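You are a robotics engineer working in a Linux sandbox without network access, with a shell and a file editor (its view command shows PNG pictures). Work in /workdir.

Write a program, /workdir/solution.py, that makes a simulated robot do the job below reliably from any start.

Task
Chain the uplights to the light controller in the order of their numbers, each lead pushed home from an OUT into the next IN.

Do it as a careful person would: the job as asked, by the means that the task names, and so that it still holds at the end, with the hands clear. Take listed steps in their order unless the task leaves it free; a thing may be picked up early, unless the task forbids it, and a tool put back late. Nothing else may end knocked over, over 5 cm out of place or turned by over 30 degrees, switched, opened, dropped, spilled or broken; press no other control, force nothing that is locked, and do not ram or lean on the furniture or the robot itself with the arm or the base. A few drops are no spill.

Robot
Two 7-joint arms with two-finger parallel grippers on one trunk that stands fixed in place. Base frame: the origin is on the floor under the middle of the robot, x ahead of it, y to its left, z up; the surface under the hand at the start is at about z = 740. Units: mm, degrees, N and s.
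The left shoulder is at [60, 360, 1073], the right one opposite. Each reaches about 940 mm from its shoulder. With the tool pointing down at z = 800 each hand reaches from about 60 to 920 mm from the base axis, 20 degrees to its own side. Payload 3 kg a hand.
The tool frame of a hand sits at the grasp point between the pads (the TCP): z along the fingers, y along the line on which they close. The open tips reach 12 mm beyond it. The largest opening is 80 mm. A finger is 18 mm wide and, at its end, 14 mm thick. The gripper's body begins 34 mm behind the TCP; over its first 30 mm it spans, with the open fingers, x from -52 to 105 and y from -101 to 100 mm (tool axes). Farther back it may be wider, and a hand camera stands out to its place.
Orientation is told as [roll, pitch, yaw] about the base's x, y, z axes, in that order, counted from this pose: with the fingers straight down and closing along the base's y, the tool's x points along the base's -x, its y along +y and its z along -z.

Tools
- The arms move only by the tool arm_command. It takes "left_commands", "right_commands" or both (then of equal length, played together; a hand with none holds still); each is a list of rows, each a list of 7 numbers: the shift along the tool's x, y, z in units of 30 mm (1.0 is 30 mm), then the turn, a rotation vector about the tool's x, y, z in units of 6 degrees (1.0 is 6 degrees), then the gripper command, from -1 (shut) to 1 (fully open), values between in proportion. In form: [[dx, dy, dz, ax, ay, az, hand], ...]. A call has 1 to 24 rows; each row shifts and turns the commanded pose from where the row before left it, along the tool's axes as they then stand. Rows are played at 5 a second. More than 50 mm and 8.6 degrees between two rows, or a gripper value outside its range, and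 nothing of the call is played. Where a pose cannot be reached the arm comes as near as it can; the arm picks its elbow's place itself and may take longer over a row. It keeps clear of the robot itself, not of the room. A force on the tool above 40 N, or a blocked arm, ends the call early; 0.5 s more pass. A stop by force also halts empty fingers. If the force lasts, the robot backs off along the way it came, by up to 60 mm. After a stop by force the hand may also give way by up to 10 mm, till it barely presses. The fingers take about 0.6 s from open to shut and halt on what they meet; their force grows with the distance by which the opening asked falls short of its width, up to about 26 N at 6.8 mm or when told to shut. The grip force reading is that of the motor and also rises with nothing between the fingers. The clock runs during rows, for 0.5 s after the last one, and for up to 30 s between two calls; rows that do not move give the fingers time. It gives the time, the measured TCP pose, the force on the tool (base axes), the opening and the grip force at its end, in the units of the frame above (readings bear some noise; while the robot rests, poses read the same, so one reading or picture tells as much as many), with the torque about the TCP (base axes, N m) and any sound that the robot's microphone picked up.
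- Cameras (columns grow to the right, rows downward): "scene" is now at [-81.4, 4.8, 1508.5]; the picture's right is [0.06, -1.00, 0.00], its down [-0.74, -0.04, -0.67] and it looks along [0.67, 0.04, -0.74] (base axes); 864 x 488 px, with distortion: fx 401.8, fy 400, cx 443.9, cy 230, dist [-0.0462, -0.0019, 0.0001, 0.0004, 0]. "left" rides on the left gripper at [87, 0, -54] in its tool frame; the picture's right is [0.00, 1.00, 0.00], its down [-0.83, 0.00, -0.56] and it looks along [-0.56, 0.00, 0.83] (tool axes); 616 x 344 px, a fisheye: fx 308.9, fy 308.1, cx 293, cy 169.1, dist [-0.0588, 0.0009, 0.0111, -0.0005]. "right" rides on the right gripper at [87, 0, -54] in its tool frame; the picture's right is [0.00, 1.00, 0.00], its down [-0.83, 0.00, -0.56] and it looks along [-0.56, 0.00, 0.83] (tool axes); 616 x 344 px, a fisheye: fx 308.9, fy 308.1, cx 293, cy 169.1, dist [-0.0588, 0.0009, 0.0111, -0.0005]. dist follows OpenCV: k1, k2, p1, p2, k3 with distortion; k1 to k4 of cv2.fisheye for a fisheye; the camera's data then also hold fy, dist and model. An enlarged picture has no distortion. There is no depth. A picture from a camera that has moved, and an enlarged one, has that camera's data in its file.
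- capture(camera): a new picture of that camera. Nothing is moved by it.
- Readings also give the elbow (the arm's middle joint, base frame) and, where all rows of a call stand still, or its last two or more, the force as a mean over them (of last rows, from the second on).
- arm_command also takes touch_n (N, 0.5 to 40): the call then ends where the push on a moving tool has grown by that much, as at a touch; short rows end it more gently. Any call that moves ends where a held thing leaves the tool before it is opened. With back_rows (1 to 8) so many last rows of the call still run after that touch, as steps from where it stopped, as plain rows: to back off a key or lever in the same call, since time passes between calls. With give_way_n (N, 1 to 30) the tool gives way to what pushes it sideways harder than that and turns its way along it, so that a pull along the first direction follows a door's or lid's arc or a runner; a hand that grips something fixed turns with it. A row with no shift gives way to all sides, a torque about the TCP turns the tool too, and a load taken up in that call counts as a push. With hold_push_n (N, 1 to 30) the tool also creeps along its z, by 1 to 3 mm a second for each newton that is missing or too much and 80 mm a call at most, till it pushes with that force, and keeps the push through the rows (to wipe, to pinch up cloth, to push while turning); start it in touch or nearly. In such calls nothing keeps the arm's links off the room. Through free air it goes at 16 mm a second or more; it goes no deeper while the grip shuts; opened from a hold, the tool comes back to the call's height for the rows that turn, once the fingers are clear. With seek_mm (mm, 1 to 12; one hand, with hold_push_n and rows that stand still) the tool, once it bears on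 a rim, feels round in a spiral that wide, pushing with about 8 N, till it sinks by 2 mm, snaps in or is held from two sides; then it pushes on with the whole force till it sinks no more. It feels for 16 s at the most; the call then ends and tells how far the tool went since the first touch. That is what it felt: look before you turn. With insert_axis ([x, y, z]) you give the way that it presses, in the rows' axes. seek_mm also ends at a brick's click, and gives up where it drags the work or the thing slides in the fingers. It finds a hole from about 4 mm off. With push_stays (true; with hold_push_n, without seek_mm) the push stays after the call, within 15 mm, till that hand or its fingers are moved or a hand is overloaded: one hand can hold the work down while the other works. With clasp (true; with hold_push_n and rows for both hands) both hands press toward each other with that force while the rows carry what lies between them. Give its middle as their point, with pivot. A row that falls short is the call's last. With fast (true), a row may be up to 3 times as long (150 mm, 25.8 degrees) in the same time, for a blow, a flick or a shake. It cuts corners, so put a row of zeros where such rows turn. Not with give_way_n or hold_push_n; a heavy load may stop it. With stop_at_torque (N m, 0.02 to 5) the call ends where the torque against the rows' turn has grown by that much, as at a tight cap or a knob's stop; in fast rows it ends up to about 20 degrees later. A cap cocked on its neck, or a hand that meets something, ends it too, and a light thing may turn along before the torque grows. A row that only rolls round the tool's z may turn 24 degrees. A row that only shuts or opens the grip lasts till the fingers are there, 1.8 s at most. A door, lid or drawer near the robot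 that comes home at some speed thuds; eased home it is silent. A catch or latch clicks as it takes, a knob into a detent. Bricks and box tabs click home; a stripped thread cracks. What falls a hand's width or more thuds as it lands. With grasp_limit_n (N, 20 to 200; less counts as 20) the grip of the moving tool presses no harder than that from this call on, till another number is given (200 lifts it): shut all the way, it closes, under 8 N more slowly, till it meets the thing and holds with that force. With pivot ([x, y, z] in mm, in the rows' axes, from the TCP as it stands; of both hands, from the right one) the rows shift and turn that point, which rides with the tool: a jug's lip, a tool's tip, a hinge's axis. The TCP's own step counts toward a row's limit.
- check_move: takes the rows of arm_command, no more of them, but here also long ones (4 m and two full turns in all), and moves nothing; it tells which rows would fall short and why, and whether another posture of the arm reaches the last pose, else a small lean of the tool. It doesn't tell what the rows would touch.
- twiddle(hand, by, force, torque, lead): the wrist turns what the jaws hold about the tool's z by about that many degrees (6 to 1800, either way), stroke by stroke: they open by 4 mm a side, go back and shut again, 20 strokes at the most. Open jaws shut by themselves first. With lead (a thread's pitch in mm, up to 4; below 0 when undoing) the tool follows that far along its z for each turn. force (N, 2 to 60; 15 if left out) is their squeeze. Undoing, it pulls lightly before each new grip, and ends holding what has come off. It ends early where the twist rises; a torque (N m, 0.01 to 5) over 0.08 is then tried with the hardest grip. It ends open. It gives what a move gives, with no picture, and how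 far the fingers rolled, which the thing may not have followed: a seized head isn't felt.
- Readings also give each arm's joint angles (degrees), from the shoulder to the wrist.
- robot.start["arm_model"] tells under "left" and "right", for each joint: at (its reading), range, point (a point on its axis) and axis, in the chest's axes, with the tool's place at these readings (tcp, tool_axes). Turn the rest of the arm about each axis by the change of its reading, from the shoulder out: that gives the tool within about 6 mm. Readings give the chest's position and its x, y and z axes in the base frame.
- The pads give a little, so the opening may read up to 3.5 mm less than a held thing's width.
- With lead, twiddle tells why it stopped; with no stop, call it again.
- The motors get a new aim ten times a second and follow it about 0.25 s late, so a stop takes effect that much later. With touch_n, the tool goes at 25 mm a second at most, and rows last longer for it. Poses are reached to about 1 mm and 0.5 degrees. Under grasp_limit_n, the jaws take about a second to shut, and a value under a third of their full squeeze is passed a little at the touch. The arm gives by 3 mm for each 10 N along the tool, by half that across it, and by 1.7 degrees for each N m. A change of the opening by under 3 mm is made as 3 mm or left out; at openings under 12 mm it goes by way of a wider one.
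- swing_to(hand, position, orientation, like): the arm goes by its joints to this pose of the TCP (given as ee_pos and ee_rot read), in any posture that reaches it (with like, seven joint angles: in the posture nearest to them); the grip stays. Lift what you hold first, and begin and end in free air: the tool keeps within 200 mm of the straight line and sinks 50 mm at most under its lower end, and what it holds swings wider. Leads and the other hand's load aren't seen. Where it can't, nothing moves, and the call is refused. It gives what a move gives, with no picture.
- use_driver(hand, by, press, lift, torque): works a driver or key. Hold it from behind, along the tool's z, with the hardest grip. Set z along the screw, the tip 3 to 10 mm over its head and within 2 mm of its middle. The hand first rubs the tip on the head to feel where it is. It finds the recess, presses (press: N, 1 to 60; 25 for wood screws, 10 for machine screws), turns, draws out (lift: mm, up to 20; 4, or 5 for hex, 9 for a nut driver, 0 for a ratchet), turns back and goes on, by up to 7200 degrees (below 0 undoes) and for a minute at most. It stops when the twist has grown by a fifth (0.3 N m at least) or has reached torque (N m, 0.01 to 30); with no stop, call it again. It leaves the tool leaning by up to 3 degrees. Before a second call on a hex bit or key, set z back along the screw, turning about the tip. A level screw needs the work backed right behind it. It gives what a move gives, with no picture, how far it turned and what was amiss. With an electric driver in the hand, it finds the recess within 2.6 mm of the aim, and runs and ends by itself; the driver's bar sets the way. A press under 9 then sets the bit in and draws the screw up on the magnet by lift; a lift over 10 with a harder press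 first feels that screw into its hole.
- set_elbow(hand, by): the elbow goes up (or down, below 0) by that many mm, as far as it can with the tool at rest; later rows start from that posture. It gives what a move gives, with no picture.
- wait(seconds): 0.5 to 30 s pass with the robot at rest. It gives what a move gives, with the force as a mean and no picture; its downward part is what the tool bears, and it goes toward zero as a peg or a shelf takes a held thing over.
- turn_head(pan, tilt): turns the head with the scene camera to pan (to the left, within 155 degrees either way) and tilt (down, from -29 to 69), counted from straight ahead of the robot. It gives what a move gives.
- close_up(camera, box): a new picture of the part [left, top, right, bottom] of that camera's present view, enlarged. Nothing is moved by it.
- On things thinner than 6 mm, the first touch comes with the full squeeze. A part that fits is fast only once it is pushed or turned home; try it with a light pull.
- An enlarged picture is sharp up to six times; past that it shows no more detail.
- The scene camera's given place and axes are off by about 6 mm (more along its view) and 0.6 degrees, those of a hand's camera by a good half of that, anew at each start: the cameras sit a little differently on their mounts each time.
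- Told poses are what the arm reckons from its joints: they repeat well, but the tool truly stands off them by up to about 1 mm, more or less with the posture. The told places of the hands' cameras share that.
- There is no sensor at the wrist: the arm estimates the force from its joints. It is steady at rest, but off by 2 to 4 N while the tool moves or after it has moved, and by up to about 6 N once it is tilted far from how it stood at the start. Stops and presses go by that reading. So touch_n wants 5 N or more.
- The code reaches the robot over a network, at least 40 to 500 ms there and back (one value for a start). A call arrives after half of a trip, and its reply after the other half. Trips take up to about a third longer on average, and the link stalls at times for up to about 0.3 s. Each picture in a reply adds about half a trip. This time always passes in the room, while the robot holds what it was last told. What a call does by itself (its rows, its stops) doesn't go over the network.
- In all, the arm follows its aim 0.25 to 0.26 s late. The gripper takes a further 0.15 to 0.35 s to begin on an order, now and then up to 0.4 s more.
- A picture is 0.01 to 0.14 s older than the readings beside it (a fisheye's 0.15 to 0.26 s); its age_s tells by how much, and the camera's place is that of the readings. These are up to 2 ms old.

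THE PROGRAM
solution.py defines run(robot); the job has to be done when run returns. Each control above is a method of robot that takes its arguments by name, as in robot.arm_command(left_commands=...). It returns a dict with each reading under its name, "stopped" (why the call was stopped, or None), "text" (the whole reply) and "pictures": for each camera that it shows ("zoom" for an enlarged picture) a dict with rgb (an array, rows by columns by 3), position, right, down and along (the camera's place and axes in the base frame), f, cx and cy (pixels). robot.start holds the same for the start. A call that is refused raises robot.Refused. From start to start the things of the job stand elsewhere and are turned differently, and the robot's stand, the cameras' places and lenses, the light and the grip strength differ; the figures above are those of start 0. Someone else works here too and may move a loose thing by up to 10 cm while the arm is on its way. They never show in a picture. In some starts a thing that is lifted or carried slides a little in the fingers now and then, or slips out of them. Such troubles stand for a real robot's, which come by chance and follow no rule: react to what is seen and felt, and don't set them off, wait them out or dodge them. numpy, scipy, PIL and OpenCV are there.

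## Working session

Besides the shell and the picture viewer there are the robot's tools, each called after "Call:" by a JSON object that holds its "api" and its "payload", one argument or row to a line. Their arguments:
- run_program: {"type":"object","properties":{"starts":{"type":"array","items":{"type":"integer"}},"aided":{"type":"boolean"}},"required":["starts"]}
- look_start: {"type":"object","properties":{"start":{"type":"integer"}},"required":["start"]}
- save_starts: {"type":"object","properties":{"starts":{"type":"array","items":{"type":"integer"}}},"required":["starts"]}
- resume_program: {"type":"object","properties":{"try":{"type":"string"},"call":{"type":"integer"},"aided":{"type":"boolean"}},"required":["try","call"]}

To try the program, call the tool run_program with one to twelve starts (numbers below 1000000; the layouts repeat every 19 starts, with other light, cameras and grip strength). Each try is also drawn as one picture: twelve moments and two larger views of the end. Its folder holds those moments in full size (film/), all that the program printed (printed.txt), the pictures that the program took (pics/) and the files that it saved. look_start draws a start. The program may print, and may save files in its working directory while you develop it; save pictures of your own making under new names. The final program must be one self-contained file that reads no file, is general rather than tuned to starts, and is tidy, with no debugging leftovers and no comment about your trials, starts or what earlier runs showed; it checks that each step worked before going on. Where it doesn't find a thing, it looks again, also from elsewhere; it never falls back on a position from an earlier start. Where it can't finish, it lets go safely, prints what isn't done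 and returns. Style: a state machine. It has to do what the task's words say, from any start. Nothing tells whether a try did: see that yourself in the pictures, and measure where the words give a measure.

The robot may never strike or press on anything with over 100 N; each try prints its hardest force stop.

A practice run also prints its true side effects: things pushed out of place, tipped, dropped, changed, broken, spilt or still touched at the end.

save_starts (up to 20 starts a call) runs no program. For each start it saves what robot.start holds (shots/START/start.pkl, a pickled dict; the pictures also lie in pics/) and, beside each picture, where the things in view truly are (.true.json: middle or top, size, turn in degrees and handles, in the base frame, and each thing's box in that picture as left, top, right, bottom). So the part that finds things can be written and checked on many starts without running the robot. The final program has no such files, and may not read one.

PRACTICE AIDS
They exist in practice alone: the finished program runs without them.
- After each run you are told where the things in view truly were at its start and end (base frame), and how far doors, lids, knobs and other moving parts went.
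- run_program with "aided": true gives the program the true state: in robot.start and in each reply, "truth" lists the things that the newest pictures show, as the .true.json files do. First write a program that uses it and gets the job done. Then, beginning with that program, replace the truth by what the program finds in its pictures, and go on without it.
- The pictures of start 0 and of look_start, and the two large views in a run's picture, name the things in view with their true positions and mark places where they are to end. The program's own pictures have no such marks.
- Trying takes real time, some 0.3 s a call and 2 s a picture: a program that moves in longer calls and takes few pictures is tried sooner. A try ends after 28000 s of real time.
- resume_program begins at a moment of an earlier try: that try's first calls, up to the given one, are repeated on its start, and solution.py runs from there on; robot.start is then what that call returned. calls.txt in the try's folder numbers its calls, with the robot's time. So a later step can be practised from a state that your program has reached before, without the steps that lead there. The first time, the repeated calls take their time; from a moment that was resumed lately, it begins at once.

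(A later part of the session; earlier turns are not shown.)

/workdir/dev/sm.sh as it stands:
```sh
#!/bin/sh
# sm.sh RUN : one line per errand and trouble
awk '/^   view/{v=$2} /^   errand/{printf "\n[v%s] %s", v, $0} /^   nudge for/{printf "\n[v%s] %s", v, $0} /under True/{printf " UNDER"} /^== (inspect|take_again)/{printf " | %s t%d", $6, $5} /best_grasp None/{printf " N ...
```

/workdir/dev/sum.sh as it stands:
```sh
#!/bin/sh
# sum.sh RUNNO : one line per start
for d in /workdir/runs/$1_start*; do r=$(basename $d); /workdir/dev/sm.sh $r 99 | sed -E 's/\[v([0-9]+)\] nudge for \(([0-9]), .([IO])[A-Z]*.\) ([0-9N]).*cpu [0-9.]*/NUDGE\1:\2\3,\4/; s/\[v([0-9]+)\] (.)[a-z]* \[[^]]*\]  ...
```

Call:
{"api": "run_program", "payload": {
  "starts": [0,1,2,4,6,7,8,12,13,15],
  "aided": true
}}

```text
start 0: the program ran to its end; ended at 572 s after 319 calls; force stops 0; side effects: none; picture: runs/028_start0/film.png
truly, at the start (base frame, mm): red lead middle [510.0, 377.0, 743.0]; red plug middle [670.0, 415.0, 747.0], turned -116.0 degrees; red plug middle [577.0, 227.0, 747.0], turned -116.0 degrees; blue lead middle [432.0, -5.0, 743.0]; blue plug middle [507.0, 141.0, 747.0], turned -67.0 degrees; blue plug middle [589.0, -52.0, 747.0], turned -67.0 degrees; yellow lead middle [487.0, -342.0, 743.0]; yellow plug middle [567.0, -198.0, 747.0], turned -69.0 degrees; yellow plug middle [644.0, -393.0, 747.0], turned -69.0 degrees; uplight middle [691.0, -236.0, 819.0], turned -84.0 degrees; uplight middle [713.0, 92.0, 819.0], turned -83.0 degrees; uplight middle [718.0, -78.0, 819.0], turned -96.0 degrees; light controller middle [732.0, 290.0, 785.0], turned -90.0 degrees
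truly, at the end (base frame, mm): red lead middle [543.0, 100.0, 773.0]; red plug middle [654.0, 245.0, 790.0], turned -90.0 degrees; red plug middle [651.0, -40.0, 790.0], turned -96.0 degrees; blue lead middle [519.0, 5.0, 763.0]; blue plug middle [640.0, 115.0, 790.0], turned -83.0 degrees; blue plug middle [645.0, -102.0, 790.0], turned -95.0 degrees; yellow lead middle [517.0, -85.0, 768.0]; yellow plug middle [647.0, 53.0, 790.0], turned -84.0 degrees; yellow plug middle [618.0, -212.0, 790.0], turned -85.0 degrees
DROP enter [565. 246. 811.] op 0.0
Setback in enter: the plug left the fingers
DROP lay_down [516. 177. 825.] op 0.0
Setback in lay_down: the plug left the fingers
DROP aim [539.  10. 851.] op 0.0
Setback in aim: the plug left the fingers

start 1: the program ran to its end; ended at 606 s after 337 calls; force stops 0; side effects: none; picture: runs/028_start1/film.png
truly, at the start (base frame, mm): red lead middle [599.0, 282.0, 743.0]; red plug middle [753.0, 338.0, 747.0], turned -110.0 degrees; red plug middle [682.0, 140.0, 747.0], turned -110.0 degrees; blue lead middle [495.0, -200.0, 743.0]; blue plug middle [622.0, -95.0, 747.0], turned -90.0 degrees; blue plug middle [622.0, -305.0, 747.0], turned -90.0 degrees; yellow lead middle [410.0, -218.0, 738.0]; yellow plug middle [560.0, -153.0, 748.0], turned -106.0 degrees; yellow plug middle [501.0, -352.0, 747.0], turned -105.0 degrees; light controller middle [807.0, 195.0, 785.0], turned -89.0 degrees; uplight middle [803.0, 9.0, 819.0], turned -82.0 degrees; uplight middle [800.0, -341.0, 819.0], turned -93.0 degrees; uplight middle [787.0, -160.0, 819.0], turned -110.0 degrees
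truly, at the end (base frame, mm): red lead middle [613.0, 33.0, 769.0]; red plug middle [731.0, 149.0, 790.0], turned -89.0 degrees; red plug middle [732.0, -107.0, 790.0], turned -110.0 degrees; blue lead middle [595.0, -52.0, 763.0]; blue plug middle [729.0, 30.0, 790.0], turned -83.0 degrees; blue plug middle [710.0, -165.0, 790.0], turned -110.0 degrees; yellow lead middle [618.0, -172.0, 778.0]; yellow plug middle [732.0, -307.0, 790.0], turned 87.0 degrees; yellow plug middle [738.0, -31.0, 790.0], turned -82.0 degrees
DROP lay_down [ 592. -324.  826.] op 0.0
Setback in lay_down: the plug left the fingers
DROP lay_down [ 622. -372.  825.] op 0.0
Setback in lay_down: the plug left the fingers
DROP aim [620. 350. 825.] op 0.0
Setback in aim: the plug left the fingers

start 2: the program ran to its end; ended at 624 s after 322 calls; force stops 0; side effects: none; picture: runs/028_start2/film.png
truly, at the start (base frame, mm): red lead middle [490.0, 171.0, 744.0]; red plug middle [641.0, 234.0, 747.0], turned -108.0 degrees; red plug middle [579.0, 33.0, 748.0], turned -107.0 degrees; blue lead middle [525.0, -13.0, 743.0]; blue plug middle [638.0, 108.0, 747.0], turned -83.0 degrees; blue plug middle [664.0, -101.0, 747.0], turned -83.0 degrees; yellow lead middle [536.0, -282.0, 743.0]; yellow plug middle [667.0, -182.0, 747.0], turned -92.0 degrees; yellow plug middle [659.0, -392.0, 747.0], turned -92.0 degrees; uplight middle [727.0, -274.0, 819.0], turned -92.0 degrees
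truly, at the end (base frame, mm): red lead middle [653.0, 50.0, 770.0]; red plug middle [777.0, 184.0, 790.0], turned -84.0 degrees; red plug middle [766.0, -85.0, 790.0], turned -95.0 degrees; blue lead middle [636.0, -30.0, 764.0]; blue plug middle [753.0, 77.0, 790.0], turned -92.0 degrees; blue plug middle [761.0, -147.0, 790.0], turned -95.0 degrees; yellow lead middle [593.0, -97.0, 765.0]; yellow plug middle [750.0, 15.0, 790.0], turned -92.0 degrees; yellow plug middle [659.0, -241.0, 790.0], turned -92.0 degrees
DROP aim [626. -44. 845.] op 0.0
Setback in aim: the plug left the fingers
DROP aim [ 610. -133.  832.] op 0.0
Setback in aim: the plug left the fingers
DROP aim [ 562. -262.  852.] op 0.0
Setback in aim: the plug left the fingers

start 4: the program ran to its end; ended at 696 s after 383 calls; force stops 0; side effects: none; picture: runs/028_start4/film.png
truly, at the start (base frame, mm): red lead middle [477.0, 185.0, 743.0]; red plug middle [564.0, 324.0, 747.0], turned -72.0 degrees; red plug middle [630.0, 125.0, 747.0], turned -72.0 degrees; blue lead middle [476.0, -170.0, 744.0]; blue plug middle [614.0, -79.0, 747.0], turned -96.0 degrees; blue plug middle [591.0, -289.0, 748.0], turned -96.0 degrees; yellow lead middle [530.0, -351.0, 743.0]; yellow plug middle [683.0, -289.0, 747.0], turned -108.0 degrees; yellow plug middle [619.0, -489.0, 747.0], turned -108.0 degrees; light controller middle [786.0, 178.0, 785.0], turned -94.0 degrees; uplight middle [807.0, -1.0, 819.0], turned -87.0 degrees; uplight middle [850.0, -334.0, 819.0], turned -94.0 degrees; uplight middle [772.0, -153.0, 819.0], turned -99.0 degrees
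truly, at the end (base frame, mm): red lead middle [591.0, 28.0, 766.0]; red plug middle [706.0, 138.0, 790.0], turned -94.0 degrees; red plug middle [716.0, -105.0, 790.0], turned -104.0 degrees; blue lead middle [594.0, -49.0, 763.0]; blue plug middle [735.0, 27.0, 790.0], turned -87.0 degrees; blue plug middle [701.0, -165.0, 790.0], turned -104.0 degrees; yellow lead middle [641.0, -176.0, 779.0]; yellow plug middle [782.0, -298.0, 790.0], turned 87.0 degrees; yellow plug middle [739.0, -35.0, 790.0], turned -87.0 degrees
DROP enter [670.  21. 798.] op 0.0
Setback in enter: the plug left the fingers
DROP enter [ 604. -141.  816.] op 0.0
Setback in enter: the plug left the fingers
DROP aim [ 587. -158.  836.] op 0.0
Setback in aim: the plug left the fingers

start 6: the program ran to its end; ended at 598 s after 311 calls; force stops 1, the hardest at 40 N; side effects: none; picture: runs/028_start6/film.png
truly, at the start (base frame, mm): red lead middle [403.0, 395.0, 737.0]; red plug middle [540.0, 484.0, 747.0], turned -96.0 degrees; red plug middle [517.0, 278.0, 747.0], turned -96.0 degrees; blue lead middle [470.0, 40.0, 744.0]; blue plug middle [590.0, 141.0, 747.0], turned -89.0 degrees; blue plug middle [605.0, -57.0, 747.0], turned -89.0 degrees; yellow lead middle [499.0, -52.0, 743.0]; yellow plug middle [597.0, 80.0, 747.0], turned -77.0 degrees; yellow plug middle [648.0, -124.0, 747.0], turned -78.0 degrees; uplight middle [774.0, 40.0, 819.0], turned -83.0 degrees; uplight middle [832.0, -142.0, 819.0], turned -113.0 degrees; uplight middle [756.0, 198.0, 819.0], turned -91.0 degrees
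truly, at the end (base frame, mm): red lead middle [595.0, 185.0, 771.0]; red plug middle [724.0, 320.0, 790.0], turned -83.0 degrees; red plug middle [700.0, 62.0, 790.0], turned -83.0 degrees; blue lead middle [580.0, 107.0, 763.0]; blue plug middle [687.0, 231.0, 790.0], turned -91.0 degrees; blue plug middle [708.0, 0.0, 790.0], turned -83.0 degrees; yellow lead middle [625.0, 27.0, 763.0]; yellow plug middle [685.0, 169.0, 790.0], turned -91.0 degrees; yellow plug middle [780.0, -111.0, 790.0], turned -98.0 degrees
DROP aim [576. 156. 862.] op 0.0
Setback in aim: the plug left the fingers
DROP enter [576. 162. 848.] op 0.0
Setback in enter: the plug left the fingers
DROP enter [596. 170. 810.] op 0.0
Setback in enter: the plug left the fingers

start 7: the program ran to its end; ended at 545 s after 301 calls; force stops 0; side effects: none; picture: runs/028_start7/film.png
truly, at the start (base frame, mm): red lead middle [361.0, 252.0, 739.0]; red plug middle [478.0, 366.0, 747.0], turned -85.0 degrees; red plug middle [495.0, 159.0, 747.0], turned -85.0 degrees; blue lead middle [469.0, 36.0, 743.0]; blue plug middle [595.0, 142.0, 747.0], turned -90.0 degrees; blue plug middle [596.0, -68.0, 747.0], turned -90.0 degrees; yellow lead middle [552.0, -280.0, 743.0]; yellow plug middle [706.0, -222.0, 747.0], turned -109.0 degrees; yellow plug middle [638.0, -420.0, 747.0], turned -109.0 degrees; uplight middle [719.0, 93.0, 819.0], turned -82.0 degrees; light controller middle [736.0, 287.0, 785.0], turned -87.0 degrees; uplight middle [718.0, -60.0, 819.0], turned -91.0 degrees; uplight middle [830.0, -214.0, 819.0], turned -82.0 degrees
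truly, at the end (base frame, mm): red lead middle [538.0, 104.0, 770.0]; red plug middle [660.0, 237.0, 790.0], turned -87.0 degrees; red plug middle [649.0, -27.0, 790.0], turned -91.0 degrees; blue lead middle [522.0, 9.0, 762.0]; blue plug middle [645.0, 114.0, 790.0], turned -82.0 degrees; blue plug middle [647.0, -89.0, 790.0], turned -91.0 degrees; yellow lead middle [591.0, -100.0, 780.0]; yellow plug middle [757.0, -194.0, 790.0], turned 99.0 degrees; yellow plug middle [655.0, 52.0, 790.0], turned -82.0 degrees
DROP enter [560. 236. 817.] op 0.0
Setback in enter: the plug left the fingers
DROP aim [544. 285. 821.] op 0.0
Setback in aim: the plug left the fingers
DROP enter [548. -88. 816.] op 0.0
Setback in enter: the plug left the fingers

start 8: the program ran to its end; ended at 549 s after 291 calls; force stops 0; side effects: none; picture: runs/028_start8/film.png
truly, at the start (base frame, mm): red lead middle [498.0, 282.0, 744.0]; red plug middle [566.0, 431.0, 747.0], turned -63.0 degrees; red plug middle [657.0, 247.0, 748.0], turned -65.0 degrees; blue lead middle [545.0, 111.0, 743.0]; blue plug middle [692.0, 188.0, 747.0], turned -102.0 degrees; blue plug middle [647.0, -17.0, 747.0], turned -102.0 degrees; yellow lead middle [513.0, -220.0, 743.0]; yellow plug middle [605.0, -83.0, 747.0], turned -73.0 degrees; yellow plug middle [665.0, -284.0, 747.0], turned -73.0 degrees; uplight middle [838.0, 155.0, 819.0], turned -92.0 degrees; light controller middle [832.0, 369.0, 785.0], turned -82.0 degrees
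truly, at the end (base frame, mm): red lead middle [646.0, 170.0, 766.0]; red plug middle [762.0, 314.0, 790.0], turned -82.0 degrees; red plug middle [756.0, 27.0, 790.0], turned -98.0 degrees; blue lead middle [637.0, 88.0, 762.0]; blue plug middle [769.0, 189.0, 790.0], turned -92.0 degrees; blue plug middle [748.0, -34.0, 790.0], turned -97.0 degrees; yellow lead middle [656.0, 3.0, 771.0]; yellow plug middle [767.0, 127.0, 790.0], turned -92.0 degrees; yellow plug middle [780.0, -146.0, 790.0], turned -106.0 degrees
DROP enter [ 694. -126.  807.] op 0.0
Setback in enter: the plug left the fingers
DROP aim [644.  92. 856.] op 0.0
Setback in aim: the plug left the fingers

start 12: the program ran to its end; ended at 614 s after 321 calls; force stops 0; side effects: none; picture: runs/028_start12/film.png
truly, at the start (base frame, mm): red lead middle [491.0, 255.0, 743.0]; red plug middle [586.0, 389.0, 747.0], turned -75.0 degrees; red plug middle [640.0, 187.0, 747.0], turned -75.0 degrees; blue lead middle [549.0, 24.0, 743.0]; blue plug middle [665.0, 141.0, 747.0], turned -85.0 degrees; blue plug middle [685.0, -68.0, 747.0], turned -85.0 degrees; yellow lead middle [517.0, -211.0, 743.0]; yellow plug middle [669.0, -148.0, 747.0], turned -107.0 degrees; yellow plug middle [607.0, -348.0, 747.0], turned -107.0 degrees; uplight middle [818.0, 77.0, 819.0], turned -91.0 degrees; uplight middle [857.0, -226.0, 819.0], turned -86.0 degrees; light controller middle [822.0, 261.0, 785.0], turned -84.0 degrees
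truly, at the end (base frame, mm): red lead middle [643.0, 81.0, 769.0]; red plug middle [750.0, 208.0, 790.0], turned -84.0 degrees; red plug middle [778.0, -38.0, 790.0], turned -94.0 degrees; blue lead middle [637.0, 6.0, 763.0]; blue plug middle [748.0, 109.0, 790.0], turned -91.0 degrees; blue plug middle [772.0, -99.0, 790.0], turned -95.0 degrees; yellow lead middle [649.0, -84.0, 767.0]; yellow plug middle [748.0, 47.0, 790.0], turned -90.0 degrees; yellow plug middle [785.0, -200.0, 790.0], turned -86.0 degrees
DROP aim [652.   6. 851.] op 0.0
Setback in aim: the plug left the fingers
DROP enter [ 694. -206.  810.] op 0.0
Setback in enter: the plug left the fingers
DROP aim [637.   5. 854.] op 0.0
Setback in aim: the plug left the fingers

start 13: the program ran to its end; ended at 490 s after 278 calls; force stops 0; side effects: none; picture: runs/028_start13/film.png
truly, at the start (base frame, mm): red lead middle [426.0, 381.0, 741.0]; red plug middle [536.0, 502.0, 747.0], turned -82.0 degrees; red plug middle [565.0, 295.0, 747.0], turned -82.0 degrees; blue lead middle [508.0, 178.0, 743.0]; blue plug middle [664.0, 231.0, 747.0], turned -111.0 degrees; blue plug middle [588.0, 35.0, 747.0], turned -111.0 degrees; yellow lead middle [404.0, -23.0, 736.0]; yellow plug middle [521.0, 91.0, 748.0], turned -86.0 degrees; yellow plug middle [539.0, -116.0, 747.0], turned -85.0 degrees
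truly, at the end (base frame, mm): red lead middle [600.0, 201.0, 765.0]; red plug middle [715.0, 337.0, 790.0], turned -89.0 degrees; red plug middle [711.0, 66.0, 790.0], turned -88.0 degrees; blue lead middle [607.0, 119.0, 763.0]; blue plug middle [744.0, 223.0, 790.0], turned -91.0 degrees; blue plug middle [711.0, 4.0, 790.0], turned -88.0 degrees; yellow lead middle [621.0, 45.0, 771.0]; yellow plug middle [741.0, 161.0, 790.0], turned -91.0 degrees; yellow plug middle [743.0, -79.0, 790.0], turned -90.0 degrees
DROP lay_down [534. 174. 864.] op 0.0
Setback in lay_down: the plug left the fingers
DROP enter [643.  64. 798.] op 0.0
Setback in enter: the plug left the fingers

start 15: the program ran to its end; ended at 642 s after 352 calls; force stops 0; side effects: none; picture: runs/028_start15/film.png
truly, at the start (base frame, mm): red lead middle [518.0, 259.0, 743.0]; red plug middle [596.0, 403.0, 747.0], turned -68.0 degrees; red plug middle [674.0, 208.0, 747.0], turned -68.0 degrees; blue lead middle [509.0, 17.0, 743.0]; blue plug middle [638.0, 113.0, 747.0], turned -94.0 degrees; blue plug middle [632.0, -103.0, 747.0], turned -98.0 degrees; yellow lead middle [564.0, -188.0, 744.0]; yellow plug middle [630.0, -28.0, 747.0], turned -59.0 degrees; yellow plug middle [720.0, -228.0, 747.0], turned -61.0 degrees; uplight middle [814.0, -65.0, 819.0], turned -87.0 degrees; uplight middle [885.0, -258.0, 819.0], turned -115.0 degrees
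truly, at the end (base frame, mm): red lead middle [638.0, 107.0, 764.0]; red plug middle [753.0, 232.0, 790.0], turned -94.0 degrees; red plug middle [752.0, -29.0, 790.0], turned -93.0 degrees; blue lead middle [650.0, 32.0, 763.0]; blue plug middle [791.0, 128.0, 790.0], turned -95.0 degrees; blue plug middle [748.0, -91.0, 790.0], turned -93.0 degrees; yellow lead middle [693.0, -66.0, 779.0]; yellow plug middle [785.0, 67.0, 790.0], turned -95.0 degrees; yellow plug middle [832.0, -216.0, 790.0], turned -105.0 degrees
DROP aim [610. 126. 834.] op 0.0
Setback in aim: the plug left the fingers
DROP aim [658. 149. 852.] op 0.0
Setback in aim: the plug left the fingers
DROP aim [683. 151. 861.] op 0.0
Setback in aim: the plug left the fingers
```

```bash
cd /workdir && ls && ls src dev && wc -l src/*.py && cat dev/build.sh
```

```text
__pycache__
dev
log.txt
pics
runs
shots
solution.py
src
start0
v
dev:
base.py
build.sh
d1.py
drop.py
e1.py
e10.py
e2.py
e3.py
e4.py
e5.py
e6.py
e7.py
e8.py
e9.py
e9h.py
ed.py
h1.py
h2.py
h3.py
h4.py
h5.py
h6.py
h7.py
held.pkl
hv.py
k1.py
k2.py
k3.py
k4.py
lay.py
layouts.pkl
lg.sh
m1.py
m2.py
m3.py
m4.py
mkres.py
mont.py
mv.py
ng.py
o1.py
o2.py
o3.py
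o4.py
o5.py
o6.py
o7.py
o7m.py
q1.py
q2.py
res.py
s1.py
sm.sh
sum.sh
t1.py
t2.py
t3.py
t4.py
t5.py
t6.py
t7.py
t8.py
t9.py
w1.py
w2.py
w3.py
w4.py
wrap.py
x.py

src:
p1_vision.py
p2_fit.py
p3_arm.py
p4_bench.py
p5_grasp.py
p6_plan.py
p7_job.py
  395 src/p1_vision.py
  207 src/p2_fit.py
  403 src/p3_arm.py
  138 src/p4_bench.py
  138 src/p5_grasp.py
  300 src/p6_plan.py
  293 src/p7_job.py
 1874 total
#!/bin/sh
cd /workdir; if [ "$1" = final ]; then cat src/p*.py > solution.py; else cat src/p*.py dev/wrap.py $1 > solution.py; fi; python3 -m py_compile solution.py && wc -l solution.py
```

```bash
cd /workdir && dev/sum.sh 028 2>&1 | cut -c1-220 | head -120; python3 dev/q1.py 028 2>&1 | head -60
```

```text
0: ; 12b>2I l*; 16b>1O aside r SHIFT; 19r>0O l REFUSED; DROP enter [565.0 246.0 811.0] op 0.00; ! enter: the plug left the fingers; 24r>1I l SHIFT SOUND(thud); DROP lay_down [516.0 177.0 825.0] op 0.00; ! lay_down: the p
1: ; 13y>2O aside r SHIFT; DROP lay_down [ 592.0 -324.0 826.0] op 0.00; ! lay_down: the plug left the fingers; 18y>2O aside r PIN SHIFT; DROP lay_down [ 622.0 -372.0 825.0] op 0.00; ! lay_down: the plug left the fingers;
12: ; 12b>2I l*; 16r>0O l*; 20r>1I r SHIFT; 23r>1I r SOUND(thud); DROP aim [652.0 6.0 851.0] op 0.00; ! aim: the plug left the fingers; 27r>1I r*; 31b>1O r*; 35y>3I r; DROP enter [ 694.0 -206.0 810.0] op 0.00; ! enter: t
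13: ; 13y>2O aside l PIN SHIFT; 16b>2I l*; 20r>0O l*; 24r>1I l CORD SHIFT SHED SOUND(thud); DROP lay_down [534.0 174.0 864.0] op 0.00; ! lay_down: the plug left the fingers; 28r>1I l; DROP enter [643.0 64.0 798.0] op 0.0
15: ; NUDGE12:2O,1; NUDGE14:3I,3; 17y>2O aside r SHIFT; 20b>2I l; DROP aim [610.0 126.0 834.0] op 0.00; ! aim: the plug left the fingers; 24b>2I l SOUND(thud); DROP aim [658.0 149.0 852.0] op 0.00; ! aim: the plug left t
2: ; NUDGE12:1O,N; 12r>1I aside l SHIFT; NUDGE15:1O,N; 15b>2I l*; 19b>1O aside r SHIFT; 22r>0O l*; 26r>1I r SOUND(thud); DROP aim [626.0 -44.0 845.0] op 0.00; ! aim: the plug left the fingers; 30r>1I r*; 34b>1O r SOUND(t
4: ; NUDGE12:2O,1; 15b>2I l; DROP enter [670.0 21.0 798.0] op 0.00; ! enter: the plug left the fingers; 21y>2O aside r SHIFT; 25y>2O aside r SHIFT; 29b>1O aside r PIN SHIFT; 32b>2I l*; 36r>0O l*; 40r>1I r SHED*; 44b>1O r
6: ; NUDGE12:3I,3 F40; NUDGE14:3I,3; 17b>2I l*; 22y>2O l SOUND(thud); DROP aim [576.0 156.0 862.0] op 0.00; ! aim: the plug left the fingers; 27y>2O l SOUND(thud); DROP enter [576.0 162.0 848.0] op 0.00; ! enter: the plu
7: ; 12b>2I l*; 16r>0O l; DROP enter [560.0 236.0 817.0] op 0.00; ! enter: the plug left the fingers; 21r>0O l; DROP aim [544.0 285.0 821.0] op 0.00; ! aim: the plug left the fingers; 25r>0O l*; 29r>1I r*; 33b>1O r; DROP
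8: ; 13b>2I l*; 18r>0O l*; 22r>1I l SHIFT; 26r>1I l*; 30b>1O r*; 34y>3I r; DROP enter [ 694.0 -126.0 807.0] op 0.00; ! enter: the plug left the fingers; 39y>2O l SOUND(thud); DROP aim [644.0 92.0 856.0] op 0.00; ! aim: t
028_start0 gaps ['0.2', '1.0', '1.1', '1.1', '2.7', '0.7'] 
028_start1 gaps ['-0.2', '0.3', '0.7', '1.8', '0.9', '1.0'] held [1.2, -0.4, -1.7] p-5 s0.86 (red 0.00 (1, 'IN') ,)
028_start12 gaps ['1.0', '0.7', '0.3', '1.1', '1.4', '1.1'] 
028_start13 gaps ['-0.0', '0.4', '1.0', '0.5', '2.5', '0.4'] 
028_start15 gaps ['0.5', '0.4', '1.1', '0.6', '2.1', '2.1'] 
028_start2 gaps ['0.5', '2.3', '0.5', '0.8', '2.0', '0.5'] 
028_start4 gaps ['-0.9', '1.4', '0.1', '0.6', '0.7', '0.6'] dev0 [5.0, 2.0, -0.0] after blue -7.50 (1, 'OUT') ,
028_start6 gaps ['0.6', '1.7', '0.2', '0.2', '2.1', '0.3'] 
028_start7 gaps ['0.8', '0.1', '0.5', '0.4', '0.5', '0.4'] dev0 [5.0, 1.0, -0.0] after blue 15.00 (1, 'OUT') ,
028_start8 gaps ['-0.5', '1.0', '0.1', '1.1', '1.3', '1.5'] 
```

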